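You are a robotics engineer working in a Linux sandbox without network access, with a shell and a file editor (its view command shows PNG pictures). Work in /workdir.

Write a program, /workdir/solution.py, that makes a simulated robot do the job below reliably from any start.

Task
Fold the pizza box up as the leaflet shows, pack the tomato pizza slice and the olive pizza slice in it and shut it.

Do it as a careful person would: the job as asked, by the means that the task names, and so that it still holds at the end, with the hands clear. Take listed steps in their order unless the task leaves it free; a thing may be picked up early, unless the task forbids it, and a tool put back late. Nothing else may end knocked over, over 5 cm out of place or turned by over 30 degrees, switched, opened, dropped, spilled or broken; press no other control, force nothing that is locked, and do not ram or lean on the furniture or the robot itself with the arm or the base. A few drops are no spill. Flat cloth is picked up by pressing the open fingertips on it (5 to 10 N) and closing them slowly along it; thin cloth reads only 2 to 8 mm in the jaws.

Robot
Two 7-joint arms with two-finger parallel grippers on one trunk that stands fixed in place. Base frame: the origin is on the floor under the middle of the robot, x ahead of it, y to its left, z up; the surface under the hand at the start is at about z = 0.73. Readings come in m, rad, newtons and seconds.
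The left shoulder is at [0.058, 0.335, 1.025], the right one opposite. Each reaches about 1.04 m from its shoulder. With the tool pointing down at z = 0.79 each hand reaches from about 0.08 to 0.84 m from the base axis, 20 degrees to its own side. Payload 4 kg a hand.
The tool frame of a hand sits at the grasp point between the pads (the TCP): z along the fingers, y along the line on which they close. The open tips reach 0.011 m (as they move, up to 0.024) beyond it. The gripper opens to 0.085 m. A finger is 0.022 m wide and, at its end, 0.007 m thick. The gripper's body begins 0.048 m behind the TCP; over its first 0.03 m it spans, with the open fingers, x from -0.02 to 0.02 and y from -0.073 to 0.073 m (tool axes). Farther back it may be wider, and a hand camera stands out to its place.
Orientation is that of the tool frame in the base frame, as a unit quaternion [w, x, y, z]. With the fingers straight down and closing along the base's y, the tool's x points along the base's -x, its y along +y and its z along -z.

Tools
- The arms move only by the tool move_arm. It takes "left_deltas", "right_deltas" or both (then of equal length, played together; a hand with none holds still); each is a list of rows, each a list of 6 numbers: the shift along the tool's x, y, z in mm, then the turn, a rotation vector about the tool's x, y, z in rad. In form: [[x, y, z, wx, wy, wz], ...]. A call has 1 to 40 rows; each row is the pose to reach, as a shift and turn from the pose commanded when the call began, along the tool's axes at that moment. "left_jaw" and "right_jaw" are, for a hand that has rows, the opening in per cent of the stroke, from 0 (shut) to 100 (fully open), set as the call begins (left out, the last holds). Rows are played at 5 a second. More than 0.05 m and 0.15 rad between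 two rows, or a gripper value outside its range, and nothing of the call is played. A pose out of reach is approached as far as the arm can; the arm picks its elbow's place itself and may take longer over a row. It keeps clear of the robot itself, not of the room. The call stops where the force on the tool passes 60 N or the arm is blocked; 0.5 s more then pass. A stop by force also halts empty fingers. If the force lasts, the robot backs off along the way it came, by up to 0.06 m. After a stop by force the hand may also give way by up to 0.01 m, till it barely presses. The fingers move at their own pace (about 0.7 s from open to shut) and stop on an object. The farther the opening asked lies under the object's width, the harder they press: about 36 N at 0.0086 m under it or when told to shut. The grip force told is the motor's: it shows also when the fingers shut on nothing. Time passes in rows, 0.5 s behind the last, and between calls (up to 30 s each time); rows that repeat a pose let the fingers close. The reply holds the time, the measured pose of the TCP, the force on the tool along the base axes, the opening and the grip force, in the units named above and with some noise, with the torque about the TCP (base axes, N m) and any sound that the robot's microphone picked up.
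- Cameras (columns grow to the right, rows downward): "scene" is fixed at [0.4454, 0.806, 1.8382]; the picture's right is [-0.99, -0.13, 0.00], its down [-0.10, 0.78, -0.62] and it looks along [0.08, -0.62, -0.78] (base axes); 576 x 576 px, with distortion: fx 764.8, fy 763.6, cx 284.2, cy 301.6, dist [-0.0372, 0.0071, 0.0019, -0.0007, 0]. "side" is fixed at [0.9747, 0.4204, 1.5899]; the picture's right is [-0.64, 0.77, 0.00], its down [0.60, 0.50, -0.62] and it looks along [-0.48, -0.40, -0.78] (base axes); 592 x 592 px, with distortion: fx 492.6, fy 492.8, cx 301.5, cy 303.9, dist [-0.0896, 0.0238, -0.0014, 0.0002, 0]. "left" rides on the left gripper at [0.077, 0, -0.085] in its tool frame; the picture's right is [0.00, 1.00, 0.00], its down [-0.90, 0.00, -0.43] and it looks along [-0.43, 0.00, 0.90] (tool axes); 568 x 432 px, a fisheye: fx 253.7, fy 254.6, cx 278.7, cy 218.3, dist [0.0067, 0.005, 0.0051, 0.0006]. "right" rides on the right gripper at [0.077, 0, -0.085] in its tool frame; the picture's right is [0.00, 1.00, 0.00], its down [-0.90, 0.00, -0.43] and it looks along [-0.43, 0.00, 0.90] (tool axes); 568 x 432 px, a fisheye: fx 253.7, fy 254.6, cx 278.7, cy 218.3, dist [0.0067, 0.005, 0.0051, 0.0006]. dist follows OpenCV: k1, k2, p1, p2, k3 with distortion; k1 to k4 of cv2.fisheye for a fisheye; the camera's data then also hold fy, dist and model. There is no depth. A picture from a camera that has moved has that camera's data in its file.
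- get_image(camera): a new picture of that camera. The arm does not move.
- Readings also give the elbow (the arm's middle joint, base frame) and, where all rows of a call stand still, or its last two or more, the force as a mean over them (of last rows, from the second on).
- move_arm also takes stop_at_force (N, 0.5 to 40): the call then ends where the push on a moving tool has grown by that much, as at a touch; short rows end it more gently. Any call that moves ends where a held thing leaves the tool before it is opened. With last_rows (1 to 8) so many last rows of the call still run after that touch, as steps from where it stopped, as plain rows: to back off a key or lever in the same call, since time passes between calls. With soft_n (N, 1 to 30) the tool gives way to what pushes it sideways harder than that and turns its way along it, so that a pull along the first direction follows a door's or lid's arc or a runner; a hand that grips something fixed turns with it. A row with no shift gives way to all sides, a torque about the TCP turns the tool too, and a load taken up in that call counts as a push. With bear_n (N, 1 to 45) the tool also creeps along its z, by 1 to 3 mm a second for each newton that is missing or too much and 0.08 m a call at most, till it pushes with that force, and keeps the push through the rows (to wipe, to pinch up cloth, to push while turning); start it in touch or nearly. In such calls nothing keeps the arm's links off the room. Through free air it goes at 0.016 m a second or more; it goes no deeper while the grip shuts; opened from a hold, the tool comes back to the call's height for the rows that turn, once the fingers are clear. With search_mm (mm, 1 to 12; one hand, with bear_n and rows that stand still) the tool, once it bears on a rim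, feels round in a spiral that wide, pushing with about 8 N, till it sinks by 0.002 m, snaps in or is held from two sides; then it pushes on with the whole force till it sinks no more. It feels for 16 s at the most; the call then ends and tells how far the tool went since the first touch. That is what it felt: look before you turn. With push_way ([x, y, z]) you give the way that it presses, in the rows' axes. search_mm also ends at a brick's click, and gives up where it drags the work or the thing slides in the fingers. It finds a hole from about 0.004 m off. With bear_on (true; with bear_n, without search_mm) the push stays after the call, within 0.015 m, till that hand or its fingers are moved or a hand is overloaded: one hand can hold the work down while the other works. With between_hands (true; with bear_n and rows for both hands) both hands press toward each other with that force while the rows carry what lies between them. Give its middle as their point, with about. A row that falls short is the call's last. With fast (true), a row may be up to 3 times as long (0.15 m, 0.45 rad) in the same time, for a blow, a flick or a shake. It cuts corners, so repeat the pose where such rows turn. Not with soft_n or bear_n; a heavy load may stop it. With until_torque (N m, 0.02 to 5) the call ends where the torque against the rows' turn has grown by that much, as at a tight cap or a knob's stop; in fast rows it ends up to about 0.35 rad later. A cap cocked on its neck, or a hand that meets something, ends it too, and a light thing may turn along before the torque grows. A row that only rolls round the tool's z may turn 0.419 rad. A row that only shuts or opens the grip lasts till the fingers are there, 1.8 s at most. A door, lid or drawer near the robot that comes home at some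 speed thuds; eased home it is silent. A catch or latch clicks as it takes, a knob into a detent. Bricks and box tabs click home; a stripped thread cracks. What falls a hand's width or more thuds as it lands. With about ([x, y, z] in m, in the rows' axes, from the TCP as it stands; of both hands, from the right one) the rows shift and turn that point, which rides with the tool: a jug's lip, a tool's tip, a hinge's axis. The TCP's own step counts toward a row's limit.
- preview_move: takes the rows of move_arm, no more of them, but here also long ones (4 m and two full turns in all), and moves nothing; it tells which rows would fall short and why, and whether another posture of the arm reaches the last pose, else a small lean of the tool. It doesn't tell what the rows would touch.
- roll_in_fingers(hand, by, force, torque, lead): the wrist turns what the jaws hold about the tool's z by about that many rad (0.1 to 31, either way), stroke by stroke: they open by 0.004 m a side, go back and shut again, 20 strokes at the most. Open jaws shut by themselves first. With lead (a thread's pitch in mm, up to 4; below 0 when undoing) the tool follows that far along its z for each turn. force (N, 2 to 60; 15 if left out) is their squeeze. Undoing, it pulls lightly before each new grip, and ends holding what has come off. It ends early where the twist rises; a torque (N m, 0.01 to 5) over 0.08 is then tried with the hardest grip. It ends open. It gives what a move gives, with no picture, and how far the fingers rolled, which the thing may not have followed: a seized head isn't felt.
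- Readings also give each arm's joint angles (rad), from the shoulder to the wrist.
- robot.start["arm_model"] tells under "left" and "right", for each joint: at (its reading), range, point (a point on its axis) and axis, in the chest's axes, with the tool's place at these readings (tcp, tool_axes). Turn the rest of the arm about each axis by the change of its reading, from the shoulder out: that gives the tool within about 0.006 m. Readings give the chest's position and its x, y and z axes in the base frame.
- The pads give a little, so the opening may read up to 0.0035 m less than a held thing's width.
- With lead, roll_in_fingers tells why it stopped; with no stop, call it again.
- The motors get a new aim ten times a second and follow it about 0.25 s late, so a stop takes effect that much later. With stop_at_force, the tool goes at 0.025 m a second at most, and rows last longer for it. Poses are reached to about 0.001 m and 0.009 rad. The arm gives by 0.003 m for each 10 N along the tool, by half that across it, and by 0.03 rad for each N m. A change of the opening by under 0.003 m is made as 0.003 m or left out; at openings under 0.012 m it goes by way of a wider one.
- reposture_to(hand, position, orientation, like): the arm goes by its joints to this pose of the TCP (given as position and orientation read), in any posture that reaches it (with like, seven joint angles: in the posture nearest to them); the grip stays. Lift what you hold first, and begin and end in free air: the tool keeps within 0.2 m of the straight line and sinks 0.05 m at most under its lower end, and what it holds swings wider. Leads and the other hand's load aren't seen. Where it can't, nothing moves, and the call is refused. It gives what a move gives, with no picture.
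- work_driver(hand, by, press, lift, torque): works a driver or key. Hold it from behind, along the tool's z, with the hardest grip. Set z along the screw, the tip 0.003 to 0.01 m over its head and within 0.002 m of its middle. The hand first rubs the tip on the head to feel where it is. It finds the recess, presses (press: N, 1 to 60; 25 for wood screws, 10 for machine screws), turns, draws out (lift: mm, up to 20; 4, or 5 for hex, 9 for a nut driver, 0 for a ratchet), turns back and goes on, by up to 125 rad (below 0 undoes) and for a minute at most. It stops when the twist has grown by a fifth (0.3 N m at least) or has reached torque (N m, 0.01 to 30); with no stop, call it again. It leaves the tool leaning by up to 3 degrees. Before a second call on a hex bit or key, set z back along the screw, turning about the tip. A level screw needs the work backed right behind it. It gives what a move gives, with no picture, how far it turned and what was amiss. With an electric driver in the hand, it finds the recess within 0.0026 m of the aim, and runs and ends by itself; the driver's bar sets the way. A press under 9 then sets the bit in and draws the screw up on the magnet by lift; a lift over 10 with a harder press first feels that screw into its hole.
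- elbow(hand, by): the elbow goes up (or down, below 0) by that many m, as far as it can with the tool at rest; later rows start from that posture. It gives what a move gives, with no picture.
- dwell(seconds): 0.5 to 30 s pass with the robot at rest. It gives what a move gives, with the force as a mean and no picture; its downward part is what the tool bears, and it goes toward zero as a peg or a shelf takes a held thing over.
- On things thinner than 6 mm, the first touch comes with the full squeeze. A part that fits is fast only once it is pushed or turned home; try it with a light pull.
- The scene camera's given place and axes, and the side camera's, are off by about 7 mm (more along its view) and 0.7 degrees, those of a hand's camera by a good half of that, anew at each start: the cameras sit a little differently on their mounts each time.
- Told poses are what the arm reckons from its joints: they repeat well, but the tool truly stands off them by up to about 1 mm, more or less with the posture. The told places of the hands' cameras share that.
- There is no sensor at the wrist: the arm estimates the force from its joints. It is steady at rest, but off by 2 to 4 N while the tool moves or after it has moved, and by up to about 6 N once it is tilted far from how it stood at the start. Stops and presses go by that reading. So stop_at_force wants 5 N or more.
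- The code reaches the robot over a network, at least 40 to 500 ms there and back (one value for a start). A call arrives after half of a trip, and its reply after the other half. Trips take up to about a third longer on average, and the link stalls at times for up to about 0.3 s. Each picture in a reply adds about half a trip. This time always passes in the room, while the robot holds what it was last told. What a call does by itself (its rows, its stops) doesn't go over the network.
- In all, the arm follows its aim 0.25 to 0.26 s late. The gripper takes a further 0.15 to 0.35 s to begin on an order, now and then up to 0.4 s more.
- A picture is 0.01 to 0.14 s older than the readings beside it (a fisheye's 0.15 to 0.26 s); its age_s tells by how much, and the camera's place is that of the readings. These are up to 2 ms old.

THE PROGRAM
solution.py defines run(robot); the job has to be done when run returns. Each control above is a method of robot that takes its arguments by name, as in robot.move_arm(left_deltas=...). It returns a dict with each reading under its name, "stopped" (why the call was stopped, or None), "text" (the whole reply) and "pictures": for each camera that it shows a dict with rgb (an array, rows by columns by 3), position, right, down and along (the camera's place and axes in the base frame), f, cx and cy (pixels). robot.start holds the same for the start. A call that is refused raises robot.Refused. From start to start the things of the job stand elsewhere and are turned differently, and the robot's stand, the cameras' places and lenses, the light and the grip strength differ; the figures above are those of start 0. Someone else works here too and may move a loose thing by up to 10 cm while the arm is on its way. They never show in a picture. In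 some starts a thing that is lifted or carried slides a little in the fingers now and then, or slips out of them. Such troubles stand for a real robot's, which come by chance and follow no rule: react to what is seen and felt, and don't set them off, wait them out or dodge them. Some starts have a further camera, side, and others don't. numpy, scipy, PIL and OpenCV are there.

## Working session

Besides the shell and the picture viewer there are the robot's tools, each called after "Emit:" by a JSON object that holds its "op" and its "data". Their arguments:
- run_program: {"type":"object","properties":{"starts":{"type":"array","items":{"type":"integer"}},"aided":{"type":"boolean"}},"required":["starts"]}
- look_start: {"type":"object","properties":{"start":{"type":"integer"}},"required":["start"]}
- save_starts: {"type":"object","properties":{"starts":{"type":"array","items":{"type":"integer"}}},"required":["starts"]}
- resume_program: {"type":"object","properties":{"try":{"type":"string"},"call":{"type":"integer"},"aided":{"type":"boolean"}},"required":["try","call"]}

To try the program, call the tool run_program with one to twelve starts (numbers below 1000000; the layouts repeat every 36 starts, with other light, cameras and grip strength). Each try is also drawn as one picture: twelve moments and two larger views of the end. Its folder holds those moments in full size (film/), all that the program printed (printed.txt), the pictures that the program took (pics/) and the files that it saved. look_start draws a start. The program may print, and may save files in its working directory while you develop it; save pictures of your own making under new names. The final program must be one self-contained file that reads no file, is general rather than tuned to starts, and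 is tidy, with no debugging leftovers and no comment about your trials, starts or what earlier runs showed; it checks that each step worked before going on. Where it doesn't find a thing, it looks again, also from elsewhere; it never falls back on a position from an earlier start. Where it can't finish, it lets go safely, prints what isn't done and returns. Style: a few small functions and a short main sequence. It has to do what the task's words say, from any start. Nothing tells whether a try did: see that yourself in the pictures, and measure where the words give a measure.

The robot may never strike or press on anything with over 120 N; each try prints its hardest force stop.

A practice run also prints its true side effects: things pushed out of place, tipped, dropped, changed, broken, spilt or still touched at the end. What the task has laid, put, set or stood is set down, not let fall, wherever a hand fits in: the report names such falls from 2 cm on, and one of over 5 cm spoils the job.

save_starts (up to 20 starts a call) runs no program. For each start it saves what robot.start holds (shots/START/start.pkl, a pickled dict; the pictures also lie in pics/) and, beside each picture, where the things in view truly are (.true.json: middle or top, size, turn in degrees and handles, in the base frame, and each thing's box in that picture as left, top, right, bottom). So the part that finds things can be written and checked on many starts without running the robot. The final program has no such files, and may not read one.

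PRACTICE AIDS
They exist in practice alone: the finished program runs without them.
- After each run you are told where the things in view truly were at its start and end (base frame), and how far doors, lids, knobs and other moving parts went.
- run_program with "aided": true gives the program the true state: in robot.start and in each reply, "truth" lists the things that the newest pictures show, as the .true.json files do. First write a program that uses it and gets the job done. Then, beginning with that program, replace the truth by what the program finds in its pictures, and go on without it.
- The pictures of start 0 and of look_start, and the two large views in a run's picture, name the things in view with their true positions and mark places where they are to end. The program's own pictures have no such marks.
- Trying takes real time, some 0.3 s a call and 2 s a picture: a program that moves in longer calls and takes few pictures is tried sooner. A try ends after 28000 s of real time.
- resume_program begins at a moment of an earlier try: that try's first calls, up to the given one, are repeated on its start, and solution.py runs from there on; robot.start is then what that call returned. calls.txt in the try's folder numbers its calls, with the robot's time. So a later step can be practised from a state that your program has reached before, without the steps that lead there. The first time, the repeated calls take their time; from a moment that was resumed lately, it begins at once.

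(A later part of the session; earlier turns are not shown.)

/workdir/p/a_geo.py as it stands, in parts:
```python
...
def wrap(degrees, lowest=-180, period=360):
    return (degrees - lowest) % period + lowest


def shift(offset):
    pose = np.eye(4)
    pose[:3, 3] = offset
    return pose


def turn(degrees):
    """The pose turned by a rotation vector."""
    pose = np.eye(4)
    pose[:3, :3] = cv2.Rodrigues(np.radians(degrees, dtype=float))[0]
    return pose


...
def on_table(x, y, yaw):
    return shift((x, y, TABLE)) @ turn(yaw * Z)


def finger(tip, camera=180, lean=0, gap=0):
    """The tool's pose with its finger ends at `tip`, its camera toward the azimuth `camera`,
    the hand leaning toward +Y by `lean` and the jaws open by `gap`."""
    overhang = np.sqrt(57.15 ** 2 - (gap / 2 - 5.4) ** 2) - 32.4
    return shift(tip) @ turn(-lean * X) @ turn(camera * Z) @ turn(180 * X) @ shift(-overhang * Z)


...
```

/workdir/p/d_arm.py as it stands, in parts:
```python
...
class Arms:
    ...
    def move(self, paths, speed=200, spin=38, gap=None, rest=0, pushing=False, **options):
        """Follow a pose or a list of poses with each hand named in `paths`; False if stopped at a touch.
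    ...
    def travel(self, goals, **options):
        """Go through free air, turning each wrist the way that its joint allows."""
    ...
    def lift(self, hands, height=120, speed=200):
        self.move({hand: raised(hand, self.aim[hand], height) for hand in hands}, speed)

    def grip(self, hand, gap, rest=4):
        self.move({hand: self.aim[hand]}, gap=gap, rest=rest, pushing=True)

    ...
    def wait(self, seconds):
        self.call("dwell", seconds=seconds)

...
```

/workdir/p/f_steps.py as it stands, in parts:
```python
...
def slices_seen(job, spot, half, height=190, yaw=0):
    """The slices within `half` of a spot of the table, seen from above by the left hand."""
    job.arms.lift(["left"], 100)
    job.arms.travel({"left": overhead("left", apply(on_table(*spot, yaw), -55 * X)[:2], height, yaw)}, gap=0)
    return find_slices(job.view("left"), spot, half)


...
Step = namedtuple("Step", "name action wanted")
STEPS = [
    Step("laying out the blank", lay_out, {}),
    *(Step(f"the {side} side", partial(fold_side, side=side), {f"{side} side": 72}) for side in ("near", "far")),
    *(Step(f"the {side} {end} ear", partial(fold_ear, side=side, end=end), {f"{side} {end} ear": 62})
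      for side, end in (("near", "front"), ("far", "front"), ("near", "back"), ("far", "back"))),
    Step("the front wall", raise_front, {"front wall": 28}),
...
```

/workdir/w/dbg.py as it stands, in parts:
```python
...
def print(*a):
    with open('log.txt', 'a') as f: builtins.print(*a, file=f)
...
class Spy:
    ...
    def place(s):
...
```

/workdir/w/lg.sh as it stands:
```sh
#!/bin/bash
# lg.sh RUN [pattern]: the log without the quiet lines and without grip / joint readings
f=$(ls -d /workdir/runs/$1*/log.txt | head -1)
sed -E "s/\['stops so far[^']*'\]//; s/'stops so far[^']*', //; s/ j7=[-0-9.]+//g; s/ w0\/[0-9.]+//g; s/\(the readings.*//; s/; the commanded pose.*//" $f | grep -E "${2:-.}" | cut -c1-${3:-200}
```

```bash
cd /workdir && for d in runs/0{4[89],5[0-9],60}_start*; do r=$(basename $d); w/lg.sh $r "pack.pick.*as much|pick.grip" 52 | awk -v r=$r '{printf "%s %s %s%s%s %s | ", (NR==1?r:""), $3, $5,$6,$7,$8} END{if(NR)print ""}'; done; grep -n "pick\|put" runs/059_start114/log.txt | sed -n 1,12p | cut -c1-200
```

```text
049_start39 pack.pick F[0,-1,8] w61/2.1 |  pick.grip F[2,-1,2] w49/2.0 |  pack.pick F[0,0,7] w67/4.7 |  pick.grip F[1,0,2] w49/2.1 | 
049_start63 pack.pick F[0,-2,0] w70/0.1 |  pick.grip F[3,-2,-2] w49/2.2 |  pack.pick F[-3,-2,13] w64/5.9 |  pick.grip F[1,0,1] w48/3.1 | 
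052_start39 pack.pick F[0,0,0] w70/0.6 |  pick.grip F[1,-1,0] w49/2.1 | 
052_start40 pack.pick F[-1,2,4] w70/0.4 |  pick.grip F[0,0,2] w49/2.0 |  pack.pick F[0,0,9] w68/5.7 |  pick.grip F[0,1,4] w48/3.4 |  pack.pick F[-1,1,8] w62/2.3 |  pick.grip F[0,0,2] w49/2.8 | 
052_start55 pack.pick F[0,-1,3] w70/0.4 |  pick.grip F[0,-2,4] w47/3.4 |  pack.pick F[-2,-3,2] w70/0.2 |  pick.grip F[-1,-2,4] w48/2.9 | 
055_start39 pack.pick F[1,-1,3] w70/0.5 |  pick.grip F[0,-1,2] w48/2.2 |  pack.pick F[0,-1,3] w71/0.1 |  pick.grip F[1,-1,-1] w49/1.0 |  pick.grip F[1,0,0] w49/0.7 | 
055_start40 pack.pick F[-1,-1,5] w70/2.3 |  pick.grip F[0,1,2] w48/2.7 |  pack.pick F[0,1,4] w70/0.8 |  pick.grip F[-1,1,2] w49/2.2 | 
055_start55 pack.pick F[0,0,3] w70/0.0 |  pick.grip F[-1,0,2] w49/2.2 |  pack.pick F[-1,-2,3] w70/0.2 |  pick.grip F[-1,-2,2] w49/2.3 | 
055_start63 pack.pick F[2,-3,4] w61/0.7 |  pick.grip F[0,-2,0] w48/2.8 |  pack.pick F[-1,0,5] w62/2.4 |  pick.grip F[1,-1,0] w49/2.2 | 
055_start64 pack.pick F[1,1,3] w70/1.7 |  pick.grip F[1,-1,2] w49/2.0 |  pack.pick F[-1,1,3] w70/0.4 |  pick.grip F[1,0,2] w49/2.0 | 
055_start89 pack.pick F[0,0,0] w70/0.1 |  pick.grip F[1,-1,0] w49/2.1 |  pack.pick F[0,-2,3] w62/0.8 |  pick.grip F[0,-1,-3] w49/0.7 |  pick.grip F[0,-1,-1] w49/1.1 | 
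058_start108 pack.pick F[0,0,0] w70/0.0 |  pick.grip F[1,0,1] w48/2.0 |  pack.pick F[0,1,2] w70/0.6 |  pick.grip F[2,-1,3] w49/2.2 | 
058_start122 pack.pick F[1,0,3] w70/3.0 |  pick.grip F[0,0,1] w49/2.3 |  pack.pick F[1,1,3] w66/2.0 |  pick.grip F[1,0,2] w49/2.6 | 
058_start130 pack.pick F[-1,-1,0] w70/0.6 |  pick.grip F[-2,1,0] w49/1.7 |  pack.pick F[-1,2,1] w70/0.2 |  pick.grip F[-1,1,-1] w49/2.4 | 
058_start132 pack.pick F[-1,0,2] w71/0.5 |  pick.grip F[0,2,2] w49/2.9 |  pack.pick F[-1,3,5] w61/0.6 |  pick.grip F[0,-1,-1] w49/1.8 | 
058_start135 pack.pick F[-1,2,3] w71/0.1 |  pick.grip F[0,-2,0] w47/3.5 |  pack.pick F[-2,0,0] w71/0.2 |  pick.grip F[-1,0,1] w48/2.6 | 
058_start138 pack.pick F[1,0,6] w61/1.0 |  pick.grip F[1,0,-1] w47/3.4 |  pack.pick F[1,-1,0] w70/0.4 |  pick.grip F[2,-2,3] w46/4.1 |  pack.pick F[2,1,1] w70/0.0 |  pick.grip F[0,0,3] w48/3.4 | 
058_start142 pack.pick F[0,2,7] w62/1.8 |  pick.grip F[0,-1,-1] w49/2.1 |  pick.grip F[0,-1,-1] w49/2.1 |  pack.pick F[0,0,2] w70/0.1 |  pick.grip F[1,3,0] w49/1.6 | 
059_start114 pack.pick F[-2,3,3] w71/0.6 |  pick.grip F[3,4,0] w49/0.6 |  pick.grip F[3,4,1] w48/0.5 |  pack.pick F[0,4,2] w70/0.1 |  pick.grip F[1,2,4] w49/2.4 | 
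059_start120 pack.pick F[2,0,1] w70/0.7 |  pick.grip F[1,0,1] w49/2.2 |  pack.pick F[0,0,1] w70/0.4 |  pick.grip F[2,0,1] w49/3.0 | 
059_start126 pack.pick F[-1,1,2] w70/0.2 |  pick.grip F[0,-1,1] w48/2.9 |  pack.pick F[-1,0,2] w71/0.1 |  pick.grip F[0,1,2] w49/2.5 | 
059_start129 pack.pick F[0,0,2] w70/0.1 |  pick.grip F[1,-2,2] w49/2.2 |  pack.pick F[-1,-1,0] w70/0.4 |  pick.grip F[0,-1,0] w49/2.0 | 
059_start138 pack.pick F[1,1,0] w70/0.6 |  pick.grip F[0,-1,0] w47/3.1 |  pack.pick F[2,0,2] w70/0.3 |  pick.grip F[2,0,2] w49/2.6 | 
059_start140 pack.pick F[0,1,2] w71/1.1 |  pick.grip F[1,1,1] w49/2.5 |  pack.pick F[1,2,3] w71/0.1 |  pick.grip F[0,2,2] w49/2.3 | 
060_start114 pack.pick F[-1,2,6] w61/0.7 |  pick.grip F[0,2,2] w49/1.8 |  pack.pick F[0,2,6] w61/0.3 |  pick.grip F[-1,2,3] w49/2.1 | 
281: 296 t631 pick.travel l F[-1, 3, 0] w71/0.1 j7=-0.6  
282: 297 t632 pack.pick l F[-2, 3, 0] w71/0.0 j7=-0.6  
283:!298 t635 pack.pick l F[-2, 3, 3] w71/0.6 j7=-0.6  ["stopped in row 9 (left hand): the force on the tool changed by as much as was asked; the commanded pose now lies on the row's line, as far alon
284: 299 t635 pack.pick l F[0, 2, 1] w71/0.1 j7=-0.6  
285:!300 t638 pick.grip l F[3, 4, 0] w49/0.6 j7=-0.6  ['stopped in row 7 (left hand): the held thing left the tool; the commanded pose is now the measured one']
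286: 301 t638 pick.grip l F[3, 4, 1] w48/0.5 j7=-0.6  
287: 302 t640 pick.lift l F[0, 2, 1] w48/0.6 j7=-0.6 tomato[608, 44, 808, 206, 0] 
289: 304 t646 put.travel l F[0, 2, 0] w45/2.1 j7=-0.8 tomato[446, -221, 801, 180, 0] 
290:!305 t649 pack.put l F[1, 2, 2] w45/2.8 j7=-0.7 tomato[447, -221, 740, 180, 0] ['stopped in row 13 (left hand): the held thing left the tool; the commanded pose is now the measured one']
291: 306 t650 pack.put l F[-1, 4, 4] w45/2.8 j7=-0.7  
292: 307 t652 put.grip l F[1, 4, 2] w58/0.0 j7=-0.7  
293: 308 t653 put.lift l F[0, 2, 2] w58/0.0 j7=-0.8  
```

```bash
cd /workdir && cat > w/exp.py <<'E'

def show(job, tag):
    r = job.arms.reading
    print('   >', tag, 'w %.1f f %.2f' % (r['left_gripper_width'] * 1000, r['left_grasp_force']), np.array(r['left_contact_force']), {k: v for k, v in job.robot.T['tomato pizza slice'].items() if k in ('size', 'centre')})
def probe(job):
    arms = job.arms
    pieces = sorted(slices_seen(job, (590, 80), 170), key=lambda p: -p.redness)
    for n, piece in enumerate(pieces):
        def over(z, gap):
            return on_table(*piece.place[:2], wrap(piece.place[2], 215, 180)) @ finger((0, 0, z), 0, gap=gap)
        arms.travel({"left": over(100, 70)}, gap=70)
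        arms.move({"left": over(36, 70)}, 100)
        arms.move({"left": over(15, 50)}, 40)
        if n == 0:
            for k in range(14):
                arms.grip("left", 48, 6); show(job, 'grip %d' % k)
                arms.grip("left", 70, 4)
        else:
            for g in (58, 54, 51, 48, 44):
                arms.grip("left", g, 6); show(job, 'olive %d' % g)
            arms.wait(8); show(job, 'later')
            arms.grip("left", 70, 4)
            arms.grip("left", 55, 4)
            arms.grip("left", 48, 6); show(job, 'again')
            arms.grip("left", 70, 4)
        arms.lift(["left"], 100)
STEPS[:] = [Step('packing the slices', probe, {})]
E
python3 w/mk.py exp 059_start114:286
```

```text
(no output)
```

Emit:
{"op": "resume_program", "data": {"try": "059_start114", "call": 286, "aided": true}}

```text
start 114: the program ran to its end; ended at 728 s after 53 calls; force stops 0; side effects: tomato slice broken; picture: runs/061_start114/film.png
truly, at the start (base frame, m): pizza box middle [0.46, -0.281, 0.731], turned -173.0 degrees; tomato pizza slice middle [0.608, 0.043, 0.75], turned -154.0 degrees; pizza box inside top [0.46, -0.282, 0.732], turned -173.0 degrees; olive pizza slice middle [0.568, 0.119, 0.75], turned -149.0 degrees; serving board middle [0.588, 0.081, 0.736], turned 118.0 degrees; pizza box back wall middle [0.476, -0.401, 0.731], turned to -0.0 degrees (shut 90.0, open 0.0); pizza box left back ear middle [0.591, -0.385, 0.731], turned to 0.0 degrees (shut 90.0, open 0.0); pizza box lid middle [0.491, -0.517, 0.731], turned to 0.0 degrees (shut 90.0, open 0.0); pizza box right back ear middle [0.36, -0.415, 0.731], turned to 0.0 degrees (shut 90.0, open 0.0); pizza box left side middle [0.576, -0.266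, 0.731], turned to 0.0 degrees (shut 90.0, open 0.0); pizza box left lid wing middle [0.599, -0.507, 0.731], turned to 0.0 degrees (shut 90.0, open 0.0); pizza box right side middle [0.344, -0.296, 0.731], turned to -0.0 degrees (shut 90.0, open 0.0); pizza box right lid wing middle [0.384, -0.535, 0.731], turned to 0.0 degrees (shut 90.0, open 0.0); pizza box inner wall middle [0.438, -0.106, 0.731], turned to -0.0 degrees (shut 90.0, open 0.0); pizza box left front ear middle [0.56, -0.146, 0.731], turned to -0.0 degrees (shut 90.0, open 0.0); pizza box wall top middle [0.441, -0.133, 0.731], turned to -0.0 degrees (shut 90.0, open 0.0)
truly, at the end (base frame, m): pizza box middle [0.444, -0.17, 0.731], turned 180.0 degrees; tomato pizza slice middle [0.607, 0.044, 0.75], turned -154.0 degrees; pizza box inside top [0.444, -0.172, 0.732], turned 180.0 degrees; olive pizza slice middle [0.566, 0.121, 0.75], turned -149.0 degrees; serving board middle [0.588, 0.081, 0.736], turned 118.0 degrees; pizza box right lid wing middle [0.356, -0.411, 0.752], turned to 92.9 degrees (shut 90.0, open 0.0); pizza box right back ear middle [0.38, -0.26, 0.757], turned to 94.3 degrees (shut 90.0, open 0.0); pizza box lid middle [0.442, -0.408, 0.731], turned to 0.0 degrees (shut 90.0, open 0.0); pizza box left front ear middle [0.506, -0.078, 0.757], turned to 89.6 degrees (shut 90.0, open 0.0); pizza box left lid wing middle [0.528, -0.412, 0.752], turned to 93.8 degrees (shut 90.0, open 0.0); pizza box back wall middle [0.443, -0.291, 0.731], turned to -0.0 degrees (shut 90.0, open 0.0); pizza box left back ear middle [0.507, -0.262, 0.757], turned to 92.9 degrees (shut 90.0, open 0.0); pizza box wall top middle [0.444, -0.078, 0.783], turned to 95.0 degrees (shut 90.0, open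 0.0); pizza box lid flap middle [0.442, -0.507, 0.752], turned to 68.1 degrees (shut 90.0, open 0.0); pizza box front wall middle [0.444, -0.076, 0.757], turned to 89.5 degrees (shut 90.0, open 0.0); pizza box inner wall middle [0.444, -0.081, 0.757], turned to 84.2 degrees (shut 90.0, open 0.0)
truly, parts that move: pizza box back wall turns from 90 (shut) to 0 (open) degrees: -0 at the start, -0 to -0 on the way, -0 at the end; pizza box left back ear turns from 90 (shut) to 0 (open) degrees: 0 at the start, 0 to 92.9 on the way, 92.9 at the end; pizza box lid turns from 90 (shut) to 0 (open) degrees: 0 at the start, 0 to 0 on the way, 0 at the end; pizza box right back ear turns from 90 (shut) to 0 (open) degrees: 0 at the start, 0 to 94.3 on the way, 94.3 at the end; pizza box left side turns from 90 (shut) to 0 (open) degrees: 0 at the start, 0 to 89.7 on the way, 89.7 at the end; pizza box left lid wing turns from 90 (shut) to 0 (open) degrees: 0 at the start, 0 to 93.8 on the way, 93.8 at the end; pizza box right side turns from 90 (shut) to 0 (open) degrees: -0 at the start, -0 to 89.7 on the way, 89.7 at the end; pizza box right lid wing turns from 90 (shut) to 0 (open) degrees: 0 at the start, 0 to 92.9 on the way, 92.9 at the end
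```

```bash
cd /workdir; w/lg.sh 061_start114 '>|^!' 200 | head -60
```

```text
!293 t627 probe.grip l F[1, 2, 3] w49/0.0  ['stopped in row 7 (left hand): the held thing left the tool
   > grip 0 w 48.8 f 0.90 [0.5 1.3 3.3] {'centre': [0.608, 0.044, 0.75], 'size': [0.125, 0.054, 0.016]}
   > grip 1 w 47.9 f 1.50 [-0.1  1.3  3.3] {'centre': [0.608, 0.044, 0.75], 'size': [0.125, 0.054, 0.016]}
   > grip 2 w 48.5 f 0.70 [0.  1.2 3.1] {'centre': [0.608, 0.044, 0.75], 'size': [0.125, 0.054, 0.016]}
   > grip 3 w 48.5 f 0.60 [-0.1  1.8  2.9] {'centre': [0.608, 0.044, 0.75], 'size': [0.125, 0.054, 0.016]}
   > grip 4 w 46.4 f 2.40 [0.  1.7 3.5] {'centre': [0.608, 0.044, 0.75], 'size': [0.125, 0.054, 0.016]}
!304 t651 probe.grip l F[2, 2, 2] w48/0.2  ['stopped in row 7 (left hand): the held thing left the tool
   > grip 5 w 48.5 f 1.30 [1.2 2.6 2. ] {'centre': [0.608, 0.044, 0.75], 'size': [0.125, 0.054, 0.016]}
   > grip 6 w 46.4 f 0.80 [1.2 2.5 2.9] {'centre': [0.608, 0.044, 0.75], 'size': [0.125, 0.054, 0.016]}
   > grip 7 w 48.8 f 1.00 [1.4 3.  2.5] {'centre': [0.607, 0.043, 0.75], 'size': [0.125, 0.054, 0.016]}
   > grip 8 w 46.4 f 1.80 [1.2 3.1 2.8] {'centre': [0.607, 0.043, 0.75], 'size': [0.125, 0.054, 0.016]}
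!313 t671 probe.grip l F[2, 2, 0] w49/1.2  ['stopped in row 7 (left hand): the held thing left the tool
   > grip 9 w 48.8 f 0.60 [ 2.1  2.2 -0.1] {'centre': [0.607, 0.043, 0.75], 'size': [0.125, 0.054, 0.016]}
   > grip 10 w 46.7 f 1.00 [1.2 2.3 1.3] {'centre': [0.607, 0.043, 0.75], 'size': [0.125, 0.054, 0.016]}
   > grip 11 w 47.9 f 1.20 [1.3 1.5 2. ] {'centre': [0.607, 0.044, 0.75], 'size': [0.125, 0.054, 0.016]}
   > grip 12 w 48.5 f 0.50 [0.6 1.  2.2] {'centre': [0.607, 0.044, 0.75], 'size': [0.125, 0.054, 0.016]}
   > grip 13 w 48.5 f 0.60 [0.6 1.1 2.2] {'centre': [0.607, 0.044, 0.75], 'size': [0.125, 0.054, 0.016]}
   > olive 58 w 58.5 f 0.10 [1.2 1.5 2.3] {'centre': [0.607, 0.044, 0.75], 'size': [0.125, 0.054, 0.016]}
   > olive 54 w 54.7 f 0.10 [1.2 1.8 2. ] {'centre': [0.607, 0.044, 0.75], 'size': [0.125, 0.054, 0.016]}
   > olive 51 w 50.0 f 1.60 [1.6 2.  3.1] {'centre': [0.607, 0.044, 0.75], 'size': [0.125, 0.054, 0.016]}
!331 t706 probe.grip l F[-1, 2, 2] w49/0.9 olive[566, 122, 750, 211, 0] ['stopped in row 7 (left hand): the held thing left the tool
   > olive 48 w 48.8 f 1.10 [-1.1  1.8  2.8] {'centre': [0.607, 0.043, 0.75], 'size': [0.125, 0.054, 0.016]}
   > olive 44 w 44.4 f 3.80 [-1.4  2.3  2.5] {'centre': [0.607, 0.044, 0.75], 'size': [0.125, 0.054, 0.016]}
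   > later w 44.4 f 3.10 [-1.2  2.3  2.5] {'centre': [0.607, 0.044, 0.75], 'size': [0.125, 0.054, 0.016]}
   > again w 46.4 f 2.40 [-1.1  2.6  4.3] {'centre': [0.607, 0.044, 0.75], 'size': [0.125, 0.054, 0.016]}
```

```bash
cd /workdir && cat > w/exp.py <<'E'

def show(job, tag):
    r = job.arms.reading
    return '%s:%.1f/%.1f' % (tag, r['left_gripper_width'] * 1000, r['left_grasp_force'])
def probe(job):
    arms = job.arms
    pieces = sorted(slices_seen(job, (590, 80), 170), key=lambda p: -p.redness)
    for n, piece in enumerate(pieces):
        def over(z, gap):
            return on_table(*piece.place[:2], wrap(piece.place[2], 215, 180)) @ finger((0, 0, z), 0, gap=gap)
        arms.travel({"left": over(100, 70)}, gap=70)
        arms.move({"left": over(36, 70)}, 100)
        arms.move({"left": over(15, 50)}, 40)
        for k in range(12):
            o = []
            for g in ((60, 56, 52, 48), (56, 48))[n]:
                arms.grip("left", g, 3); o.append(show(job, g))
            arms.wait(1); o.append(show(job, 'wait'))
            if k % 3 == 2: arms.grip("left", 44, 3); o.append(show(job, 44))
            print('  >', n, k, *o)
            arms.grip("left", 66, 2)
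        arms.lift(["left"], 100)
STEPS[:] = [Step('packing the slices', probe, {})]
E
python3 w/mk.py exp 059_start114:286
```

```text
(no output)
```

Emit:
{"op": "resume_program", "data": {"try": "059_start114", "call": 286, "aided": true}}

```text
start 114: the program ran to its end; ended at 851 s after 139 calls; force stops 0; side effects: none; picture: runs/062_start114/film.png
truly, at the start (base frame, m): pizza box middle [0.46, -0.281, 0.731], turned -173.0 degrees; tomato pizza slice middle [0.608, 0.043, 0.75], turned -154.0 degrees; pizza box inside top [0.46, -0.282, 0.732], turned -173.0 degrees; olive pizza slice middle [0.568, 0.119, 0.75], turned -149.0 degrees; serving board middle [0.588, 0.081, 0.736], turned 118.0 degrees; pizza box back wall middle [0.476, -0.401, 0.731], turned to -0.0 degrees (shut 90.0, open 0.0); pizza box left back ear middle [0.591, -0.385, 0.731], turned to 0.0 degrees (shut 90.0, open 0.0); pizza box lid middle [0.491, -0.517, 0.731], turned to 0.0 degrees (shut 90.0, open 0.0); pizza box right back ear middle [0.36, -0.415, 0.731], turned to 0.0 degrees (shut 90.0, open 0.0); pizza box left side middle [0.576, -0.266, 0.731], turned to 0.0 degrees (shut 90.0, open 0.0); pizza box left lid wing middle [0.599, -0.507, 0.731], turned to 0.0 degrees (shut 90.0, open 0.0); pizza box right side middle [0.344, -0.296, 0.731], turned to -0.0 degrees (shut 90.0, open 0.0); pizza box right lid wing middle [0.384, -0.535, 0.731], turned to 0.0 degrees (shut 90.0, open 0.0); pizza box inner wall middle [0.438, -0.106, 0.731], turned to -0.0 degrees (shut 90.0, open 0.0); pizza box left front ear middle [0.56, -0.146, 0.731], turned to -0.0 degrees (shut 90.0, open 0.0); pizza box wall top middle [0.441, -0.133, 0.731],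 turned to -0.0 degrees (shut 90.0, open 0.0)
truly, at the end (base frame, m): pizza box middle [0.444, -0.17, 0.731], turned 180.0 degrees; tomato pizza slice middle [0.608, 0.043, 0.75], turned -154.0 degrees; pizza box inside top [0.444, -0.172, 0.732], turned 180.0 degrees; olive pizza slice middle [0.567, 0.121, 0.75], turned -149.0 degrees; serving board middle [0.588, 0.081, 0.736], turned 118.0 degrees; pizza box right lid wing middle [0.356, -0.411, 0.752], turned to 92.9 degrees (shut 90.0, open 0.0); pizza box right back ear middle [0.38, -0.26, 0.757], turned to 94.3 degrees (shut 90.0, open 0.0); pizza box lid middle [0.442, -0.408, 0.731], turned to 0.0 degrees (shut 90.0, open 0.0); pizza box left front ear middle [0.506, -0.078, 0.757], turned to 89.6 degrees (shut 90.0, open 0.0); pizza box left lid wing middle [0.528, -0.412, 0.752], turned to 93.8 degrees (shut 90.0, open 0.0); pizza box back wall middle [0.443, -0.291, 0.731], turned to -0.0 degrees (shut 90.0, open 0.0); pizza box left back ear middle [0.507, -0.262, 0.757], turned to 92.9 degrees (shut 90.0, open 0.0); pizza box wall top middle [0.444, -0.078, 0.783], turned to 95.0 degrees (shut 90.0, open 0.0); pizza box lid flap middle [0.442, -0.507, 0.752], turned to 68.1 degrees (shut 90.0, open 0.0); pizza box front wall middle [0.444, -0.076, 0.757], turned to 89.5 degrees (shut 90.0, open 0.0); pizza box inner wall middle [0.444, -0.081, 0.757], turned to 84.2 degrees (shut 90.0, open 0.0)
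truly, parts that move: pizza box back wall turns from 90 (shut) to 0 (open) degrees: -0 at the start, -0 to -0 on the way, -0 at the end; pizza box left back ear turns from 90 (shut) to 0 (open) degrees: 0 at the start, 0 to 92.9 on the way, 92.9 at the end; pizza box lid turns from 90 (shut) to 0 (open) degrees: 0 at the start, 0 to 0 on the way, 0 at the end; pizza box right back ear turns from 90 (shut) to 0 (open) degrees: 0 at the start, 0 to 94.3 on the way, 94.3 at the end; pizza box left side turns from 90 (shut) to 0 (open) degrees: 0 at the start, 0 to 89.7 on the way, 89.7 at the end; pizza box left lid wing turns from 90 (shut) to 0 (open) degrees: 0 at the start, 0 to 93.8 on the way, 93.8 at the end; pizza box right side turns from 90 (shut) to 0 (open) degrees: -0 at the start, -0 to 89.7 on the way, 89.7 at the end; pizza box right lid wing turns from 90 (shut) to 0 (open) degrees: 0 at the start, 0 to 92.9 on the way, 92.9 at the end
```

```bash
cd /workdir; w/lg.sh 062_start114 '>|^!' 140 | head -60
```

```text
  > 0 0 60:60.4/0.0 56:56.4/0.0 52:50.3/1.8 48:47.9/2.6 wait:47.9/2.5
  > 0 1 60:60.0/0.0 56:55.9/0.1 52:52.0/0.7 48:48.8/2.1 wait:48.8/2.6
  > 0 2 60:60.9/0.2 56:55.6/0.0 52:52.0/0.7 48:48.8/2.9 wait:48.8/2.5 44:45.2/5.2
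  > 0 3 60:60.0/0.1 56:55.9/0.0 52:52.4/1.2 48:48.8/2.7 wait:48.8/2.9
  > 0 4 60:60.9/0.1 56:56.8/0.0 52:50.8/1.3 48:48.5/2.4 wait:48.5/3.0
  > 0 5 60:60.0/0.1 56:55.9/0.0 52:52.4/0.6 48:48.8/2.5 wait:48.8/2.2 44:45.2/5.1
  > 0 6 60:60.0/0.0 56:55.9/0.2 52:52.4/0.2 48:48.8/2.2 wait:48.8/1.8
  > 0 7 60:60.0/0.0 56:55.9/0.0 52:52.4/0.6 48:48.8/1.7 wait:48.8/2.3
  > 0 8 60:60.9/0.0 56:56.8/0.1 52:50.3/1.0 48:47.9/2.4 wait:47.9/2.5 44:45.6/4.8
  > 0 9 60:60.4/0.0 56:56.4/0.1 52:52.4/1.0 48:46.7/3.3 wait:47.3/3.4
  > 0 10 60:60.0/0.0 56:55.9/0.0 52:52.0/0.3 48:48.8/2.3 wait:48.8/2.3
  > 0 11 60:60.9/0.0 56:56.8/0.0 52:50.3/1.4 48:47.9/2.7 wait:47.9/2.4 44:45.6/4.9
  > 1 0 56:55.9/0.0 48:48.8/2.5 wait:48.8/2.5
  > 1 1 56:55.6/0.1 48:48.5/2.6 wait:48.5/2.3
  > 1 2 56:56.4/0.1 48:49.1/2.0 wait:49.1/2.3 44:45.2/5.0
  > 1 3 56:55.9/0.0 48:48.8/2.3 wait:48.8/2.2
  > 1 4 56:55.6/0.0 48:48.5/2.3 wait:48.5/2.4
  > 1 5 56:56.4/0.1 48:48.8/2.8 wait:48.8/1.9 44:45.2/5.0
  > 1 6 56:55.9/0.1 48:48.8/1.6 wait:48.8/2.3
  > 1 7 56:55.6/0.1 48:48.5/3.1 wait:48.5/2.0
  > 1 8 56:56.4/0.1 48:49.1/2.3 wait:49.1/2.4 44:45.2/4.8
  > 1 9 56:55.9/0.0 48:48.8/2.5 wait:48.8/2.7
  > 1 10 56:55.6/0.2 48:48.5/2.8 wait:48.5/2.9
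  > 1 11 56:56.4/0.0 48:48.8/2.0 wait:48.8/2.6 44:45.2/5.0
```

```bash
cd /workdir && w/lg.sh 061_start114 . 140 | sed -n '1,12p'; w/lg.sh 062_start114 . 140 | sed -n '1,14p'; cat > w/exp.py <<'E'

def show(job, tag):
    r = job.arms.reading
    return '%s:%.1f/%.1f' % (tag, r['left_gripper_width'] * 1000, r['left_grasp_force'])
def probe(job):
    arms = job.arms; rng = np.random.default_rng(1)
    pieces = sorted(slices_seen(job, (590, 80), 170), key=lambda p: -p.redness)
    for n, piece in enumerate(pieces):
        def over(z, gap, d=(0, 0, 0)):
            return on_table(*piece.place[:2], wrap(piece.place[2], 215, 180)) @ shift((d[0], d[1], 0)) @ turn(d[2] * Z) @ finger((0, 0, z), 0, gap=gap)
        arms.travel({"left": over(100, 70)}, gap=70)
        arms.move({"left": over(36, 70)}, 100)
        for k in range(26):
            d = rng.uniform(-1, 1, 3) * (4, 2.2, 2.5); z = rng.uniform(13.5, 17)
            arms.move({"left": over(z, 50, d)}, 40, gap=68, rest=2)
            o = []
            for g in ((57, 48), (57, 53, 49))[n]:
                arms.grip("left", g, 3); o.append(show(job, g))
            print('  >', n, k, d, '%.1f' % z, *o, np.array(arms.reading['left_contact_force']))
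            arms.grip("left", 68, 1)
        arms.lift(["left"], 100)
STEPS[:] = [Step('packing the slices', probe, {})]
E
python3 w/mk.py exp 059_start114:286
```

```text
#STEP packing the slices call 286 t617
 287 t618 slices_seen.lift l F[0, 1, 1] fwall=90 wtop=95 iwall=84 flap=68 nside=90 nwing=93 nbear=94 fwing=94 fbear=93 ffear=90 box[444, -17
 288 t620 slices_seen.travel l F[-1, 1, 1] board[588, 81, 736, 118, 0] 
-  slices [([568.0, 123.0, 31.0], 1.2), ([609.0, 45.0, 26.0], 1.48)]
 290 t622 probe.travel l F[-1, 1, 1] w71/0.0 fside=90 
 291 t624 probe l F[-1, 4, 2] w71/0.1  
 292 t625 probe l F[0, 1, 3] w71/0.1  
!293 t627 probe.grip l F[1, 2, 3] w49/0.0  ['stopped in row 7 (left hand): the held thing left the tool
 294 t628 probe.grip l F[0, 1, 3] w49/0.9  
   > grip 0 w 48.8 f 0.90 [0.5 1.3 3.3] {'centre': [0.608, 0.044, 0.75], 'size': [0.125, 0.054, 0.016]}
 295 t630 probe.grip l F[0, 1, 3] w71/0.1  
 296 t632 probe.grip l F[0, 1, 3] w48/1.5  
#STEP packing the slices call 286 t617
 287 t618 slices_seen.lift l F[0, 1, 1] fwall=90 wtop=95 iwall=84 flap=68 nside=90 nwing=93 nbear=94 fwing=94 fbear=93 ffear=90 box[444, -17
 288 t620 slices_seen.travel l F[-1, 1, 1] board[588, 81, 736, 118, 0] 
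-  slices [([609.0, 45.0, 26.0], 1.48), ([568.0, 123.0, 31.0], 1.2)]
 290 t622 probe.travel l F[0, 2, 1] w71/0.0 fside=90 
 291 t624 probe l F[0, 2, 0] w71/0.0  
 292 t626 probe l F[0, 2, 3] w71/0.1  
 293 t628 probe.grip l F[0, 1, 3] w60/0.0  
 294 t629 probe.grip l F[-1, 1, 3] w56/0.0  
 295 t631 probe.grip l F[0, 1, 4] w50/1.8  
 296 t633 probe.grip l F[-1, 1, 4] w48/2.6  
 297 t634 probe.wait l F[-1, 1, 3] w48/2.5  
  > 0 0 60:60.4/0.0 56:56.4/0.0 52:50.3/1.8 48:47.9/2.6 wait:47.9/2.5
 298 t636 probe.grip l F[0, 1, 3] w66/0.0  
```

Emit:
{"op": "resume_program", "data": {"try": "059_start114", "call": 286, "aided": true}}

```text
start 114: the program ran to its end; ended at 1015 s after 250 calls; force stops 0; side effects: tomato slice broken; picture: runs/063_start114/film.png
truly, at the start (base frame, m): pizza box middle [0.46, -0.281, 0.731], turned -173.0 degrees; tomato pizza slice middle [0.608, 0.043, 0.75], turned -154.0 degrees; pizza box inside top [0.46, -0.282, 0.732], turned -173.0 degrees; olive pizza slice middle [0.568, 0.119, 0.75], turned -149.0 degrees; serving board middle [0.588, 0.081, 0.736], turned 118.0 degrees; pizza box back wall middle [0.476, -0.401, 0.731], turned to -0.0 degrees (shut 90.0, open 0.0); pizza box left back ear middle [0.591, -0.385, 0.731], turned to 0.0 degrees (shut 90.0, open 0.0); pizza box lid middle [0.491, -0.517, 0.731], turned to 0.0 degrees (shut 90.0, open 0.0); pizza box right back ear middle [0.36, -0.415, 0.731], turned to 0.0 degrees (shut 90.0, open 0.0); pizza box left side middle [0.576, -0.266, 0.731], turned to 0.0 degrees (shut 90.0, open 0.0); pizza box left lid wing middle [0.599, -0.507, 0.731], turned to 0.0 degrees (shut 90.0, open 0.0); pizza box right side middle [0.344, -0.296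, 0.731], turned to -0.0 degrees (shut 90.0, open 0.0); pizza box right lid wing middle [0.384, -0.535, 0.731], turned to 0.0 degrees (shut 90.0, open 0.0); pizza box inner wall middle [0.438, -0.106, 0.731], turned to -0.0 degrees (shut 90.0, open 0.0); pizza box left front ear middle [0.56, -0.146, 0.731], turned to -0.0 degrees (shut 90.0, open 0.0); pizza box wall top middle [0.441, -0.133, 0.731], turned to -0.0 degrees (shut 90.0, open 0.0)
truly, at the end (base frame, m): pizza box middle [0.444, -0.17, 0.731], turned 180.0 degrees; tomato pizza slice middle [0.609, 0.044, 0.75], turned -152.0 degrees; pizza box inside top [0.444, -0.172, 0.732], turned 180.0 degrees; olive pizza slice middle [0.564, 0.121, 0.75], turned -149.0 degrees; serving board middle [0.588, 0.081, 0.736], turned 118.0 degrees; pizza box right lid wing middle [0.356, -0.411, 0.752], turned to 92.9 degrees (shut 90.0, open 0.0); pizza box right back ear middle [0.38, -0.26, 0.757], turned to 94.3 degrees (shut 90.0, open 0.0); pizza box lid middle [0.442, -0.408, 0.731], turned to 0.0 degrees (shut 90.0, open 0.0); pizza box left front ear middle [0.506, -0.078, 0.757], turned to 89.6 degrees (shut 90.0, open 0.0); pizza box left lid wing middle [0.528, -0.412, 0.752], turned to 93.8 degrees (shut 90.0, open 0.0); pizza box back wall middle [0.443, -0.291, 0.731], turned to -0.0 degrees (shut 90.0, open 0.0); pizza box left back ear middle [0.507, -0.262, 0.757], turned to 92.9 degrees (shut 90.0, open 0.0); pizza box lid flap middle [0.442, -0.507, 0.752], turned to 68.1 degrees (shut 90.0, open 0.0); pizza box wall top middle [0.444, -0.078, 0.783], turned to 95.0 degrees (shut 90.0, open 0.0); pizza box front wall middle [0.444, -0.076, 0.757], turned to 89.5 degrees (shut 90.0, open 0.0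); pizza box inner wall middle [0.444, -0.081, 0.757], turned to 84.2 degrees (shut 90.0, open 0.0)
truly, parts that move: pizza box back wall turns from 90 (shut) to 0 (open) degrees: -0 at the start, -0 to -0 on the way, -0 at the end; pizza box left back ear turns from 90 (shut) to 0 (open) degrees: 0 at the start, 0 to 92.9 on the way, 92.9 at the end; pizza box lid turns from 90 (shut) to 0 (open) degrees: 0 at the start, 0 to 0 on the way, 0 at the end; pizza box right back ear turns from 90 (shut) to 0 (open) degrees: 0 at the start, 0 to 94.3 on the way, 94.3 at the end; pizza box left side turns from 90 (shut) to 0 (open) degrees: 0 at the start, 0 to 89.7 on the way, 89.7 at the end; pizza box left lid wing turns from 90 (shut) to 0 (open) degrees: 0 at the start, 0 to 93.8 on the way, 93.8 at the end; pizza box right side turns from 90 (shut) to 0 (open) degrees: -0 at the start, -0 to 89.7 on the way, 89.7 at the end; pizza box right lid wing turns from 90 (shut) to 0 (open) degrees: 0 at the start, 0 to 92.9 on the way, 92.9 at the end
```

```bash
cd /workdir; w/lg.sh 063_start114 '>|^!' 140 | head -70
```

```text
  > 0 0 [ 0.1  2.  -1.8] 16.8 57:57.6/0.1 48:47.6/3.2 [-0.1  0.7  2.7]
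  > 0 1 [-1.5 -0.3  1.6] 14.9 57:57.1/0.2 48:49.1/2.7 [0.4 1.9 2.7]
  > 0 2 [ 0.4 -2.1  1.3] 15.4 57:56.8/0.1 48:48.8/2.3 [0.6 0.5 1.9]
!306 t649 probe.grip l F[1, 4, 1] w50/0.0  ['stopped in row 4 (left hand): the held thing left the tool
!307 t650 probe.grip l F[0, 3, 1] w48/0.9  ['stopped in row 1 (left hand): the held thing left the tool
  > 0 3 [-1.4  1.3 -1. ] 15.1 57:57.6/0.1 48:47.9/0.8 [0.2 2.8 0.7]
  > 0 4 [-2.9 -0.4 -1.5] 14.4 57:56.8/0.0 48:48.5/0.8 [1.  3.6 1.7]
  > 0 5 [ 2.  -1.  -0.1] 16.9 57:57.1/0.1 48:48.5/1.0 [-1.1  2.4  1.4]
  > 0 6 [3.7 1.  0.2] 14.5 57:57.1/0.0 48:48.8/0.8 [0.5 2.  2.1]
  > 0 7 [-2.7  2.1  0.1] 13.9 57:57.6/0.1 48:46.4/1.4 [-1.1  2.5  2.5]
  > 0 8 [1.  1.2 0.6] 16.7 57:57.1/0.0 48:48.5/0.6 [0.1 3.7 0.4]
  > 0 9 [-3.7  0.1 -0.2] 13.7 57:57.6/0.1 48:45.6/2.8 [1.  1.2 0.3]
  > 0 10 [1.1 1.6 0.5] 14.4 57:57.1/0.1 48:48.5/1.0 [-0.8  1.9  0.3]
  > 0 11 [2.7 0.  0.1] 16.1 57:57.6/0.0 48:45.2/2.3 [0.4 1.3 2.6]
  > 0 12 [-2.8  1.4  0.9] 16.3 57:57.1/0.1 48:48.5/1.2 [2.1 2.9 1.1]
  > 0 13 [-2.5  1.3 -1.5] 13.8 57:57.6/0.2 48:46.7/1.6 [0.2 2.7 2.1]
  > 0 14 [2.8 1.6 1.9] 15.2 57:57.6/0.1 48:46.4/1.4 [-0.2  3.3  2.6]
  > 0 15 [-1.8 -2.2  0.7] 16.0 57:57.1/0.0 48:48.8/0.8 [1.1 4.7 1.2]
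  > 0 16 [ 2.7 -1.  -1.4] 15.7 57:57.6/0.0 48:45.6/1.9 [-0.4  3.1  1.6]
!364 t740 probe.grip l F[-1, 1, 1] w50/0.0 tomato[608, 46, 750, 205, 0] ['stopped in row 4 (left hand): the held thing left the tool
  > 0 17 [ 2.4  2.  -1.7] 15.2 57:57.1/0.0 48:48.8/1.6 [-0.2  1.5  1.2]
  > 0 18 [ 3.2 -0.3  0.4] 13.6 57:57.1/0.0 48:48.8/1.3 [0.4 1.  2.6]
  > 0 19 [1.4 1.8 1.6] 16.6 57:57.6/0.0 48:45.6/2.8 [1.6 1.9 2.6]
  > 0 20 [ 1.3 -1.1  1.3] 14.2 57:57.6/0.1 48:46.4/1.6 [0.6 1.9 3. ]
  > 0 21 [ 2.7 -1.9  1.6] 14.1 57:57.6/0.0 48:46.4/1.7 [0.2 2.8 3.1]
  > 0 22 [-1.  -0.8  1. ] 14.1 57:57.6/0.0 48:45.6/2.4 [1.9 3.2 1.9]
  > 0 23 [-0.8 -2.2 -1.2] 15.0 57:57.1/0.0 48:48.5/0.9 [1.2 3.6 2.4]
  > 0 24 [-3.2  0.6 -0.6] 16.0 57:57.6/0.1 48:46.4/2.2 [0.8 4.2 1.6]
!397 t792 probe.grip l F[1, 2, 0] w49/0.1  ['stopped in row 4 (left hand): the held thing left the tool
  > 0 25 [ 1.2 -0.3  1.8] 15.7 57:57.1/0.0 48:48.8/0.5 [ 0.1  2.7 -0.9]
  > 1 0 [ 2.5 -0.7  0.2] 14.2 57:56.8/0.0 53:53.2/1.0 49:49.6/1.9 [0.  2.4 1.8]
!410 t813 probe.grip l F[0, 3, 1] w53/0.2  ['stopped in row 4 (left hand): the held thing left the tool
  > 1 1 [ 4.  -1.1 -1.2] 13.8 57:57.6/0.1 53:53.2/0.8 49:50.0/1.6 [-0.7  2.8  1.6]
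  > 1 2 [-1.9  1.2  1. ] 14.0 57:57.6/0.1 53:53.6/0.6 49:49.6/1.9 [0.5 2.3 0. ]
  > 1 3 [-1.  -0.3  0.8] 15.1 57:57.1/0.1 53:53.6/0.7 49:46.7/3.7 [0.3 2.6 2. ]
  > 1 4 [0.7 1.5 1.1] 14.8 57:56.8/0.0 53:52.9/0.6 49:49.6/1.3 [0.8 2.4 1.5]
  > 1 5 [-0.4 -0.6 -2. ] 14.2 57:57.1/0.0 53:53.6/0.7 49:49.1/2.4 [0.4 1.7 3.6]
  > 1 6 [-1.7 -0.8 -0.9] 15.5 57:57.1/0.1 53:53.2/0.1 49:50.0/1.7 [0.6 2.1 1.6]
  > 1 7 [3.8 1.2 1.5] 16.2 57:57.6/0.1 53:54.1/0.2 49:49.6/2.1 [0.8 2.3 1. ]
  > 1 8 [0.8 1.8 0.9] 15.3 57:57.1/0.0 53:53.6/0.8 49:49.1/2.3 [2.2 2.8 3.7]
  > 1 9 [-3.4 -0.1 -1.4] 14.0 57:56.8/0.1 53:53.2/0.6 49:50.0/2.1 [0.7 0.8 1. ]
  > 1 10 [ 0.   1.3 -1. ] 16.2 57:57.6/0.1 53:54.1/0.3 49:49.6/1.5 [0.4 1.3 1.5]
!462 t895 probe.grip l F[-1, 1, 0] w53/5.9  ['stopped in row 4 (left hand): the held thing left the tool
  > 1 11 [ 0.2 -1.5  2.3] 14.9 57:57.1/0.1 53:53.6/0.9 49:49.1/1.5 [-2.3  1.9 -0.6]
  > 1 12 [-1.6  1.5 -1.9] 16.1 57:57.1/0.0 53:53.2/0.7 49:50.0/2.2 [-1.3  4.   0.3]
  > 1 13 [-2.5 -0.5 -1.3] 16.4 57:56.8/0.1 53:53.2/0.3 49:49.6/1.9 [0.7 2.1 2.2]
  > 1 14 [-0.9  2.1  0.6] 15.9 57:57.6/0.1 53:53.6/1.3 49:49.1/2.1 [0.5 0.7 1.2]
  > 1 15 [ 0.2 -0.8 -0.5] 16.8 57:57.1/0.1 53:53.2/0.3 49:47.6/2.7 [1.4 2.  2.1]
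  > 1 16 [-2.4  2.1  1.3] 14.8 57:57.6/0.0 53:53.6/0.7 49:49.1/2.5 [0.5 3.  3. ]
  > 1 17 [ 1.1 -0.5 -0.6] 15.3 57:57.1/0.0 53:53.2/0.8 49:50.0/1.6 [1.1 2.5 0.9]
  > 1 18 [-3.9 -0.   2.4] 14.5 57:57.6/0.0 53:52.0/0.7 49:49.6/2.8 [1.4 1.3 0.6]
  > 1 19 [ 2.  -0.3 -1.5] 16.7 57:57.1/0.0 53:53.6/0.1 49:47.9/3.1 [0.6 1.5 0.6]
  > 1 20 [-3.9 -0.9  2.5] 14.4 57:57.6/0.0 53:51.7/1.6 49:49.1/2.1 [2.  3.1 3.1]
  > 1 21 [2.8 0.5 1.5] 15.7 57:57.1/0.0 53:53.2/0.5 49:49.6/2.2 [0.9 2.7 0.1]
  > 1 22 [-1.1  1.1 -2.4] 15.1 57:57.6/0.1 53:52.0/0.4 49:49.6/2.6 [2.4 2.4 2.4]
!522 t993 probe.grip l F[0, 2, 1] w53/0.0  ['stopped in row 4 (left hand): the held thing left the tool
  > 1 23 [-1.  -0.1 -1.9] 14.3 57:57.6/0.1 53:53.6/0.4 49:49.1/2.9 [-0.4  2.9  3. ]
  > 1 24 [ 0.5 -0.5  1.5] 15.6 57:56.8/0.1 53:53.2/0.6 49:50.0/2.6 [0.5 2.9 0.2]
  > 1 25 [2.9 1.  0.5] 14.5 57:57.6/0.0 53:54.1/0.5 49:49.6/1.3 [1.  1.7 1.3]
```

```bash
cd /workdir && cat > w/exp.py <<'E'

def show(job, tag):
    r = job.arms.reading
    return '%s:%.1f/%.1f' % (tag, r['left_gripper_width'] * 1000, r['left_grasp_force'])
def probe(job):
    arms = job.arms; rng = np.random.default_rng(2)
    pieces = sorted(slices_seen(job, (590, 80), 170), key=lambda p: -p.redness)
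    for n, piece in enumerate(pieces):
        def over(z, gap, d=(0, 0, 0)):
            return on_table(*piece.place[:2], wrap(piece.place[2], 215, 180)) @ shift((d[0], d[1], 0)) @ turn(d[2] * Z) @ finger((0, 0, z), 0, gap=gap)
        arms.travel({"left": over(100, 70)}, gap=70)
        arms.move({"left": over(36, 70)}, 100)
        for k in range(30):
            d = rng.uniform(-1, 1, 3) * (4, 2.2, 2.5); z = rng.uniform(13.5, 17)
            arms.move({"left": over(z, 50, d)}, 40, gap=68, rest=2)
            o = []
            for g in (57, 53, 49.5):
                arms.grip("left", g, 2); o.append(show(job, g))
            if k % 3 == 0:
                arms.move({"left": over(z + 30, 50, d)}, 70, rest=3); o.append(show(job, 'up'))
                arms.move({"left": over(z, 50, d)}, 40)
            print('  >', n, k, d, '%.1f' % z, *o)
            arms.grip("left", 68, 1)
        arms.lift(["left"], 100)
STEPS[:] = [Step('packing the slices', probe, {})]
E
python3 w/mk.py exp 059_start114:286
```

```text
(no output)
```

Emit:
{"op": "resume_program", "data": {"try": "059_start114", "call": 286, "aided": true}}

```text
start 114: the program ran to its end; ended at 1144 s after 362 calls; force stops 0; side effects: tomato slice broken; tomato pizza slice was let fall 2 cm into its place; picture: runs/064_start114/film.png
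truly, at the start (base frame, m): pizza box middle [0.46, -0.281, 0.731], turned -173.0 degrees; tomato pizza slice middle [0.608, 0.043, 0.75], turned -154.0 degrees; pizza box inside top [0.46, -0.282, 0.732], turned -173.0 degrees; olive pizza slice middle [0.568, 0.119, 0.75], turned -149.0 degrees; serving board middle [0.588, 0.081, 0.736], turned 118.0 degrees; pizza box back wall middle [0.476, -0.401, 0.731], turned to -0.0 degrees (shut 90.0, open 0.0); pizza box left back ear middle [0.591, -0.385, 0.731], turned to 0.0 degrees (shut 90.0, open 0.0); pizza box lid middle [0.491, -0.517, 0.731], turned to 0.0 degrees (shut 90.0, open 0.0); pizza box right back ear middle [0.36, -0.415, 0.731], turned to 0.0 degrees (shut 90.0, open 0.0); pizza box left side middle [0.576, -0.266, 0.731], turned to 0.0 degrees (shut 90.0, open 0.0); pizza box left lid wing middle [0.599, -0.507, 0.731], turned to 0.0 degrees (shut 90.0, open 0.0); pizza box right side middle [0.344, -0.296, 0.731], turned to -0.0 degrees (shut 90.0, open 0.0); pizza box right lid wing middle [0.384, -0.535, 0.731], turned to 0.0 degrees (shut 90.0, open 0.0); pizza box inner wall middle [0.438, -0.106, 0.731], turned to -0.0 degrees (shut 90.0, open 0.0); pizza box left front ear middle [0.56, -0.146, 0.731], turned to -0.0 degrees (shut 90.0, open 0.0); pizza box wall top middle [0.441, -0.133, 0.731], turned to -0.0 degrees (shut 90.0, open 0.0)
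truly, at the end (base frame, m): pizza box middle [0.444, -0.17, 0.731], turned 180.0 degrees; tomato pizza slice middle [0.608, 0.041, 0.748], turned -154.0 degrees; pizza box inside top [0.444, -0.172, 0.732], turned 180.0 degrees; olive pizza slice middle [0.566, 0.118, 0.75], turned -150.0 degrees; serving board middle [0.59, 0.078, 0.736], turned 118.0 degrees; pizza box right lid wing middle [0.356, -0.411, 0.752], turned to 92.9 degrees (shut 90.0, open 0.0); pizza box right back ear middle [0.38, -0.26, 0.757], turned to 94.3 degrees (shut 90.0, open 0.0); pizza box lid middle [0.442, -0.408, 0.731], turned to 0.0 degrees (shut 90.0, open 0.0); pizza box left front ear middle [0.506, -0.078, 0.757], turned to 89.6 degrees (shut 90.0, open 0.0); pizza box left lid wing middle [0.528, -0.412, 0.752], turned to 93.8 degrees (shut 90.0, open 0.0); pizza box back wall middle [0.443, -0.291, 0.731], turned to -0.0 degrees (shut 90.0, open 0.0); pizza box left back ear middle [0.507, -0.262, 0.757], turned to 92.9 degrees (shut 90.0, open 0.0); pizza box wall top middle [0.444, -0.078, 0.783], turned to 95.0 degrees (shut 90.0, open 0.0); pizza box lid flap middle [0.442, -0.507, 0.752], turned to 68.1 degrees (shut 90.0, open 0.0); pizza box front wall middle [0.444, -0.076, 0.757], turned to 89.5 degrees (shut 90.0, open 0.0); pizza box inner wall middle [0.444, -0.081, 0.757], turned to 84.2 degrees (shut 90.0, open 0.0)
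truly, parts that move: pizza box back wall turns from 90 (shut) to 0 (open) degrees: -0 at the start, -0 to -0 on the way, -0 at the end; pizza box left back ear turns from 90 (shut) to 0 (open) degrees: 0 at the start, 0 to 92.9 on the way, 92.9 at the end; pizza box lid turns from 90 (shut) to 0 (open) degrees: 0 at the start, 0 to 0 on the way, 0 at the end; pizza box right back ear turns from 90 (shut) to 0 (open) degrees: 0 at the start, 0 to 94.3 on the way, 94.3 at the end; pizza box left side turns from 90 (shut) to 0 (open) degrees: 0 at the start, 0 to 89.7 on the way, 89.7 at the end; pizza box left lid wing turns from 90 (shut) to 0 (open) degrees: 0 at the start, 0 to 93.8 on the way, 93.8 at the end; pizza box right side turns from 90 (shut) to 0 (open) degrees: -0 at the start, -0 to 89.7 on the way, 89.7 at the end; pizza box right lid wing turns from 90 (shut) to 0 (open) degrees: 0 at the start, 0 to 92.9 on the way, 92.9 at the end
```

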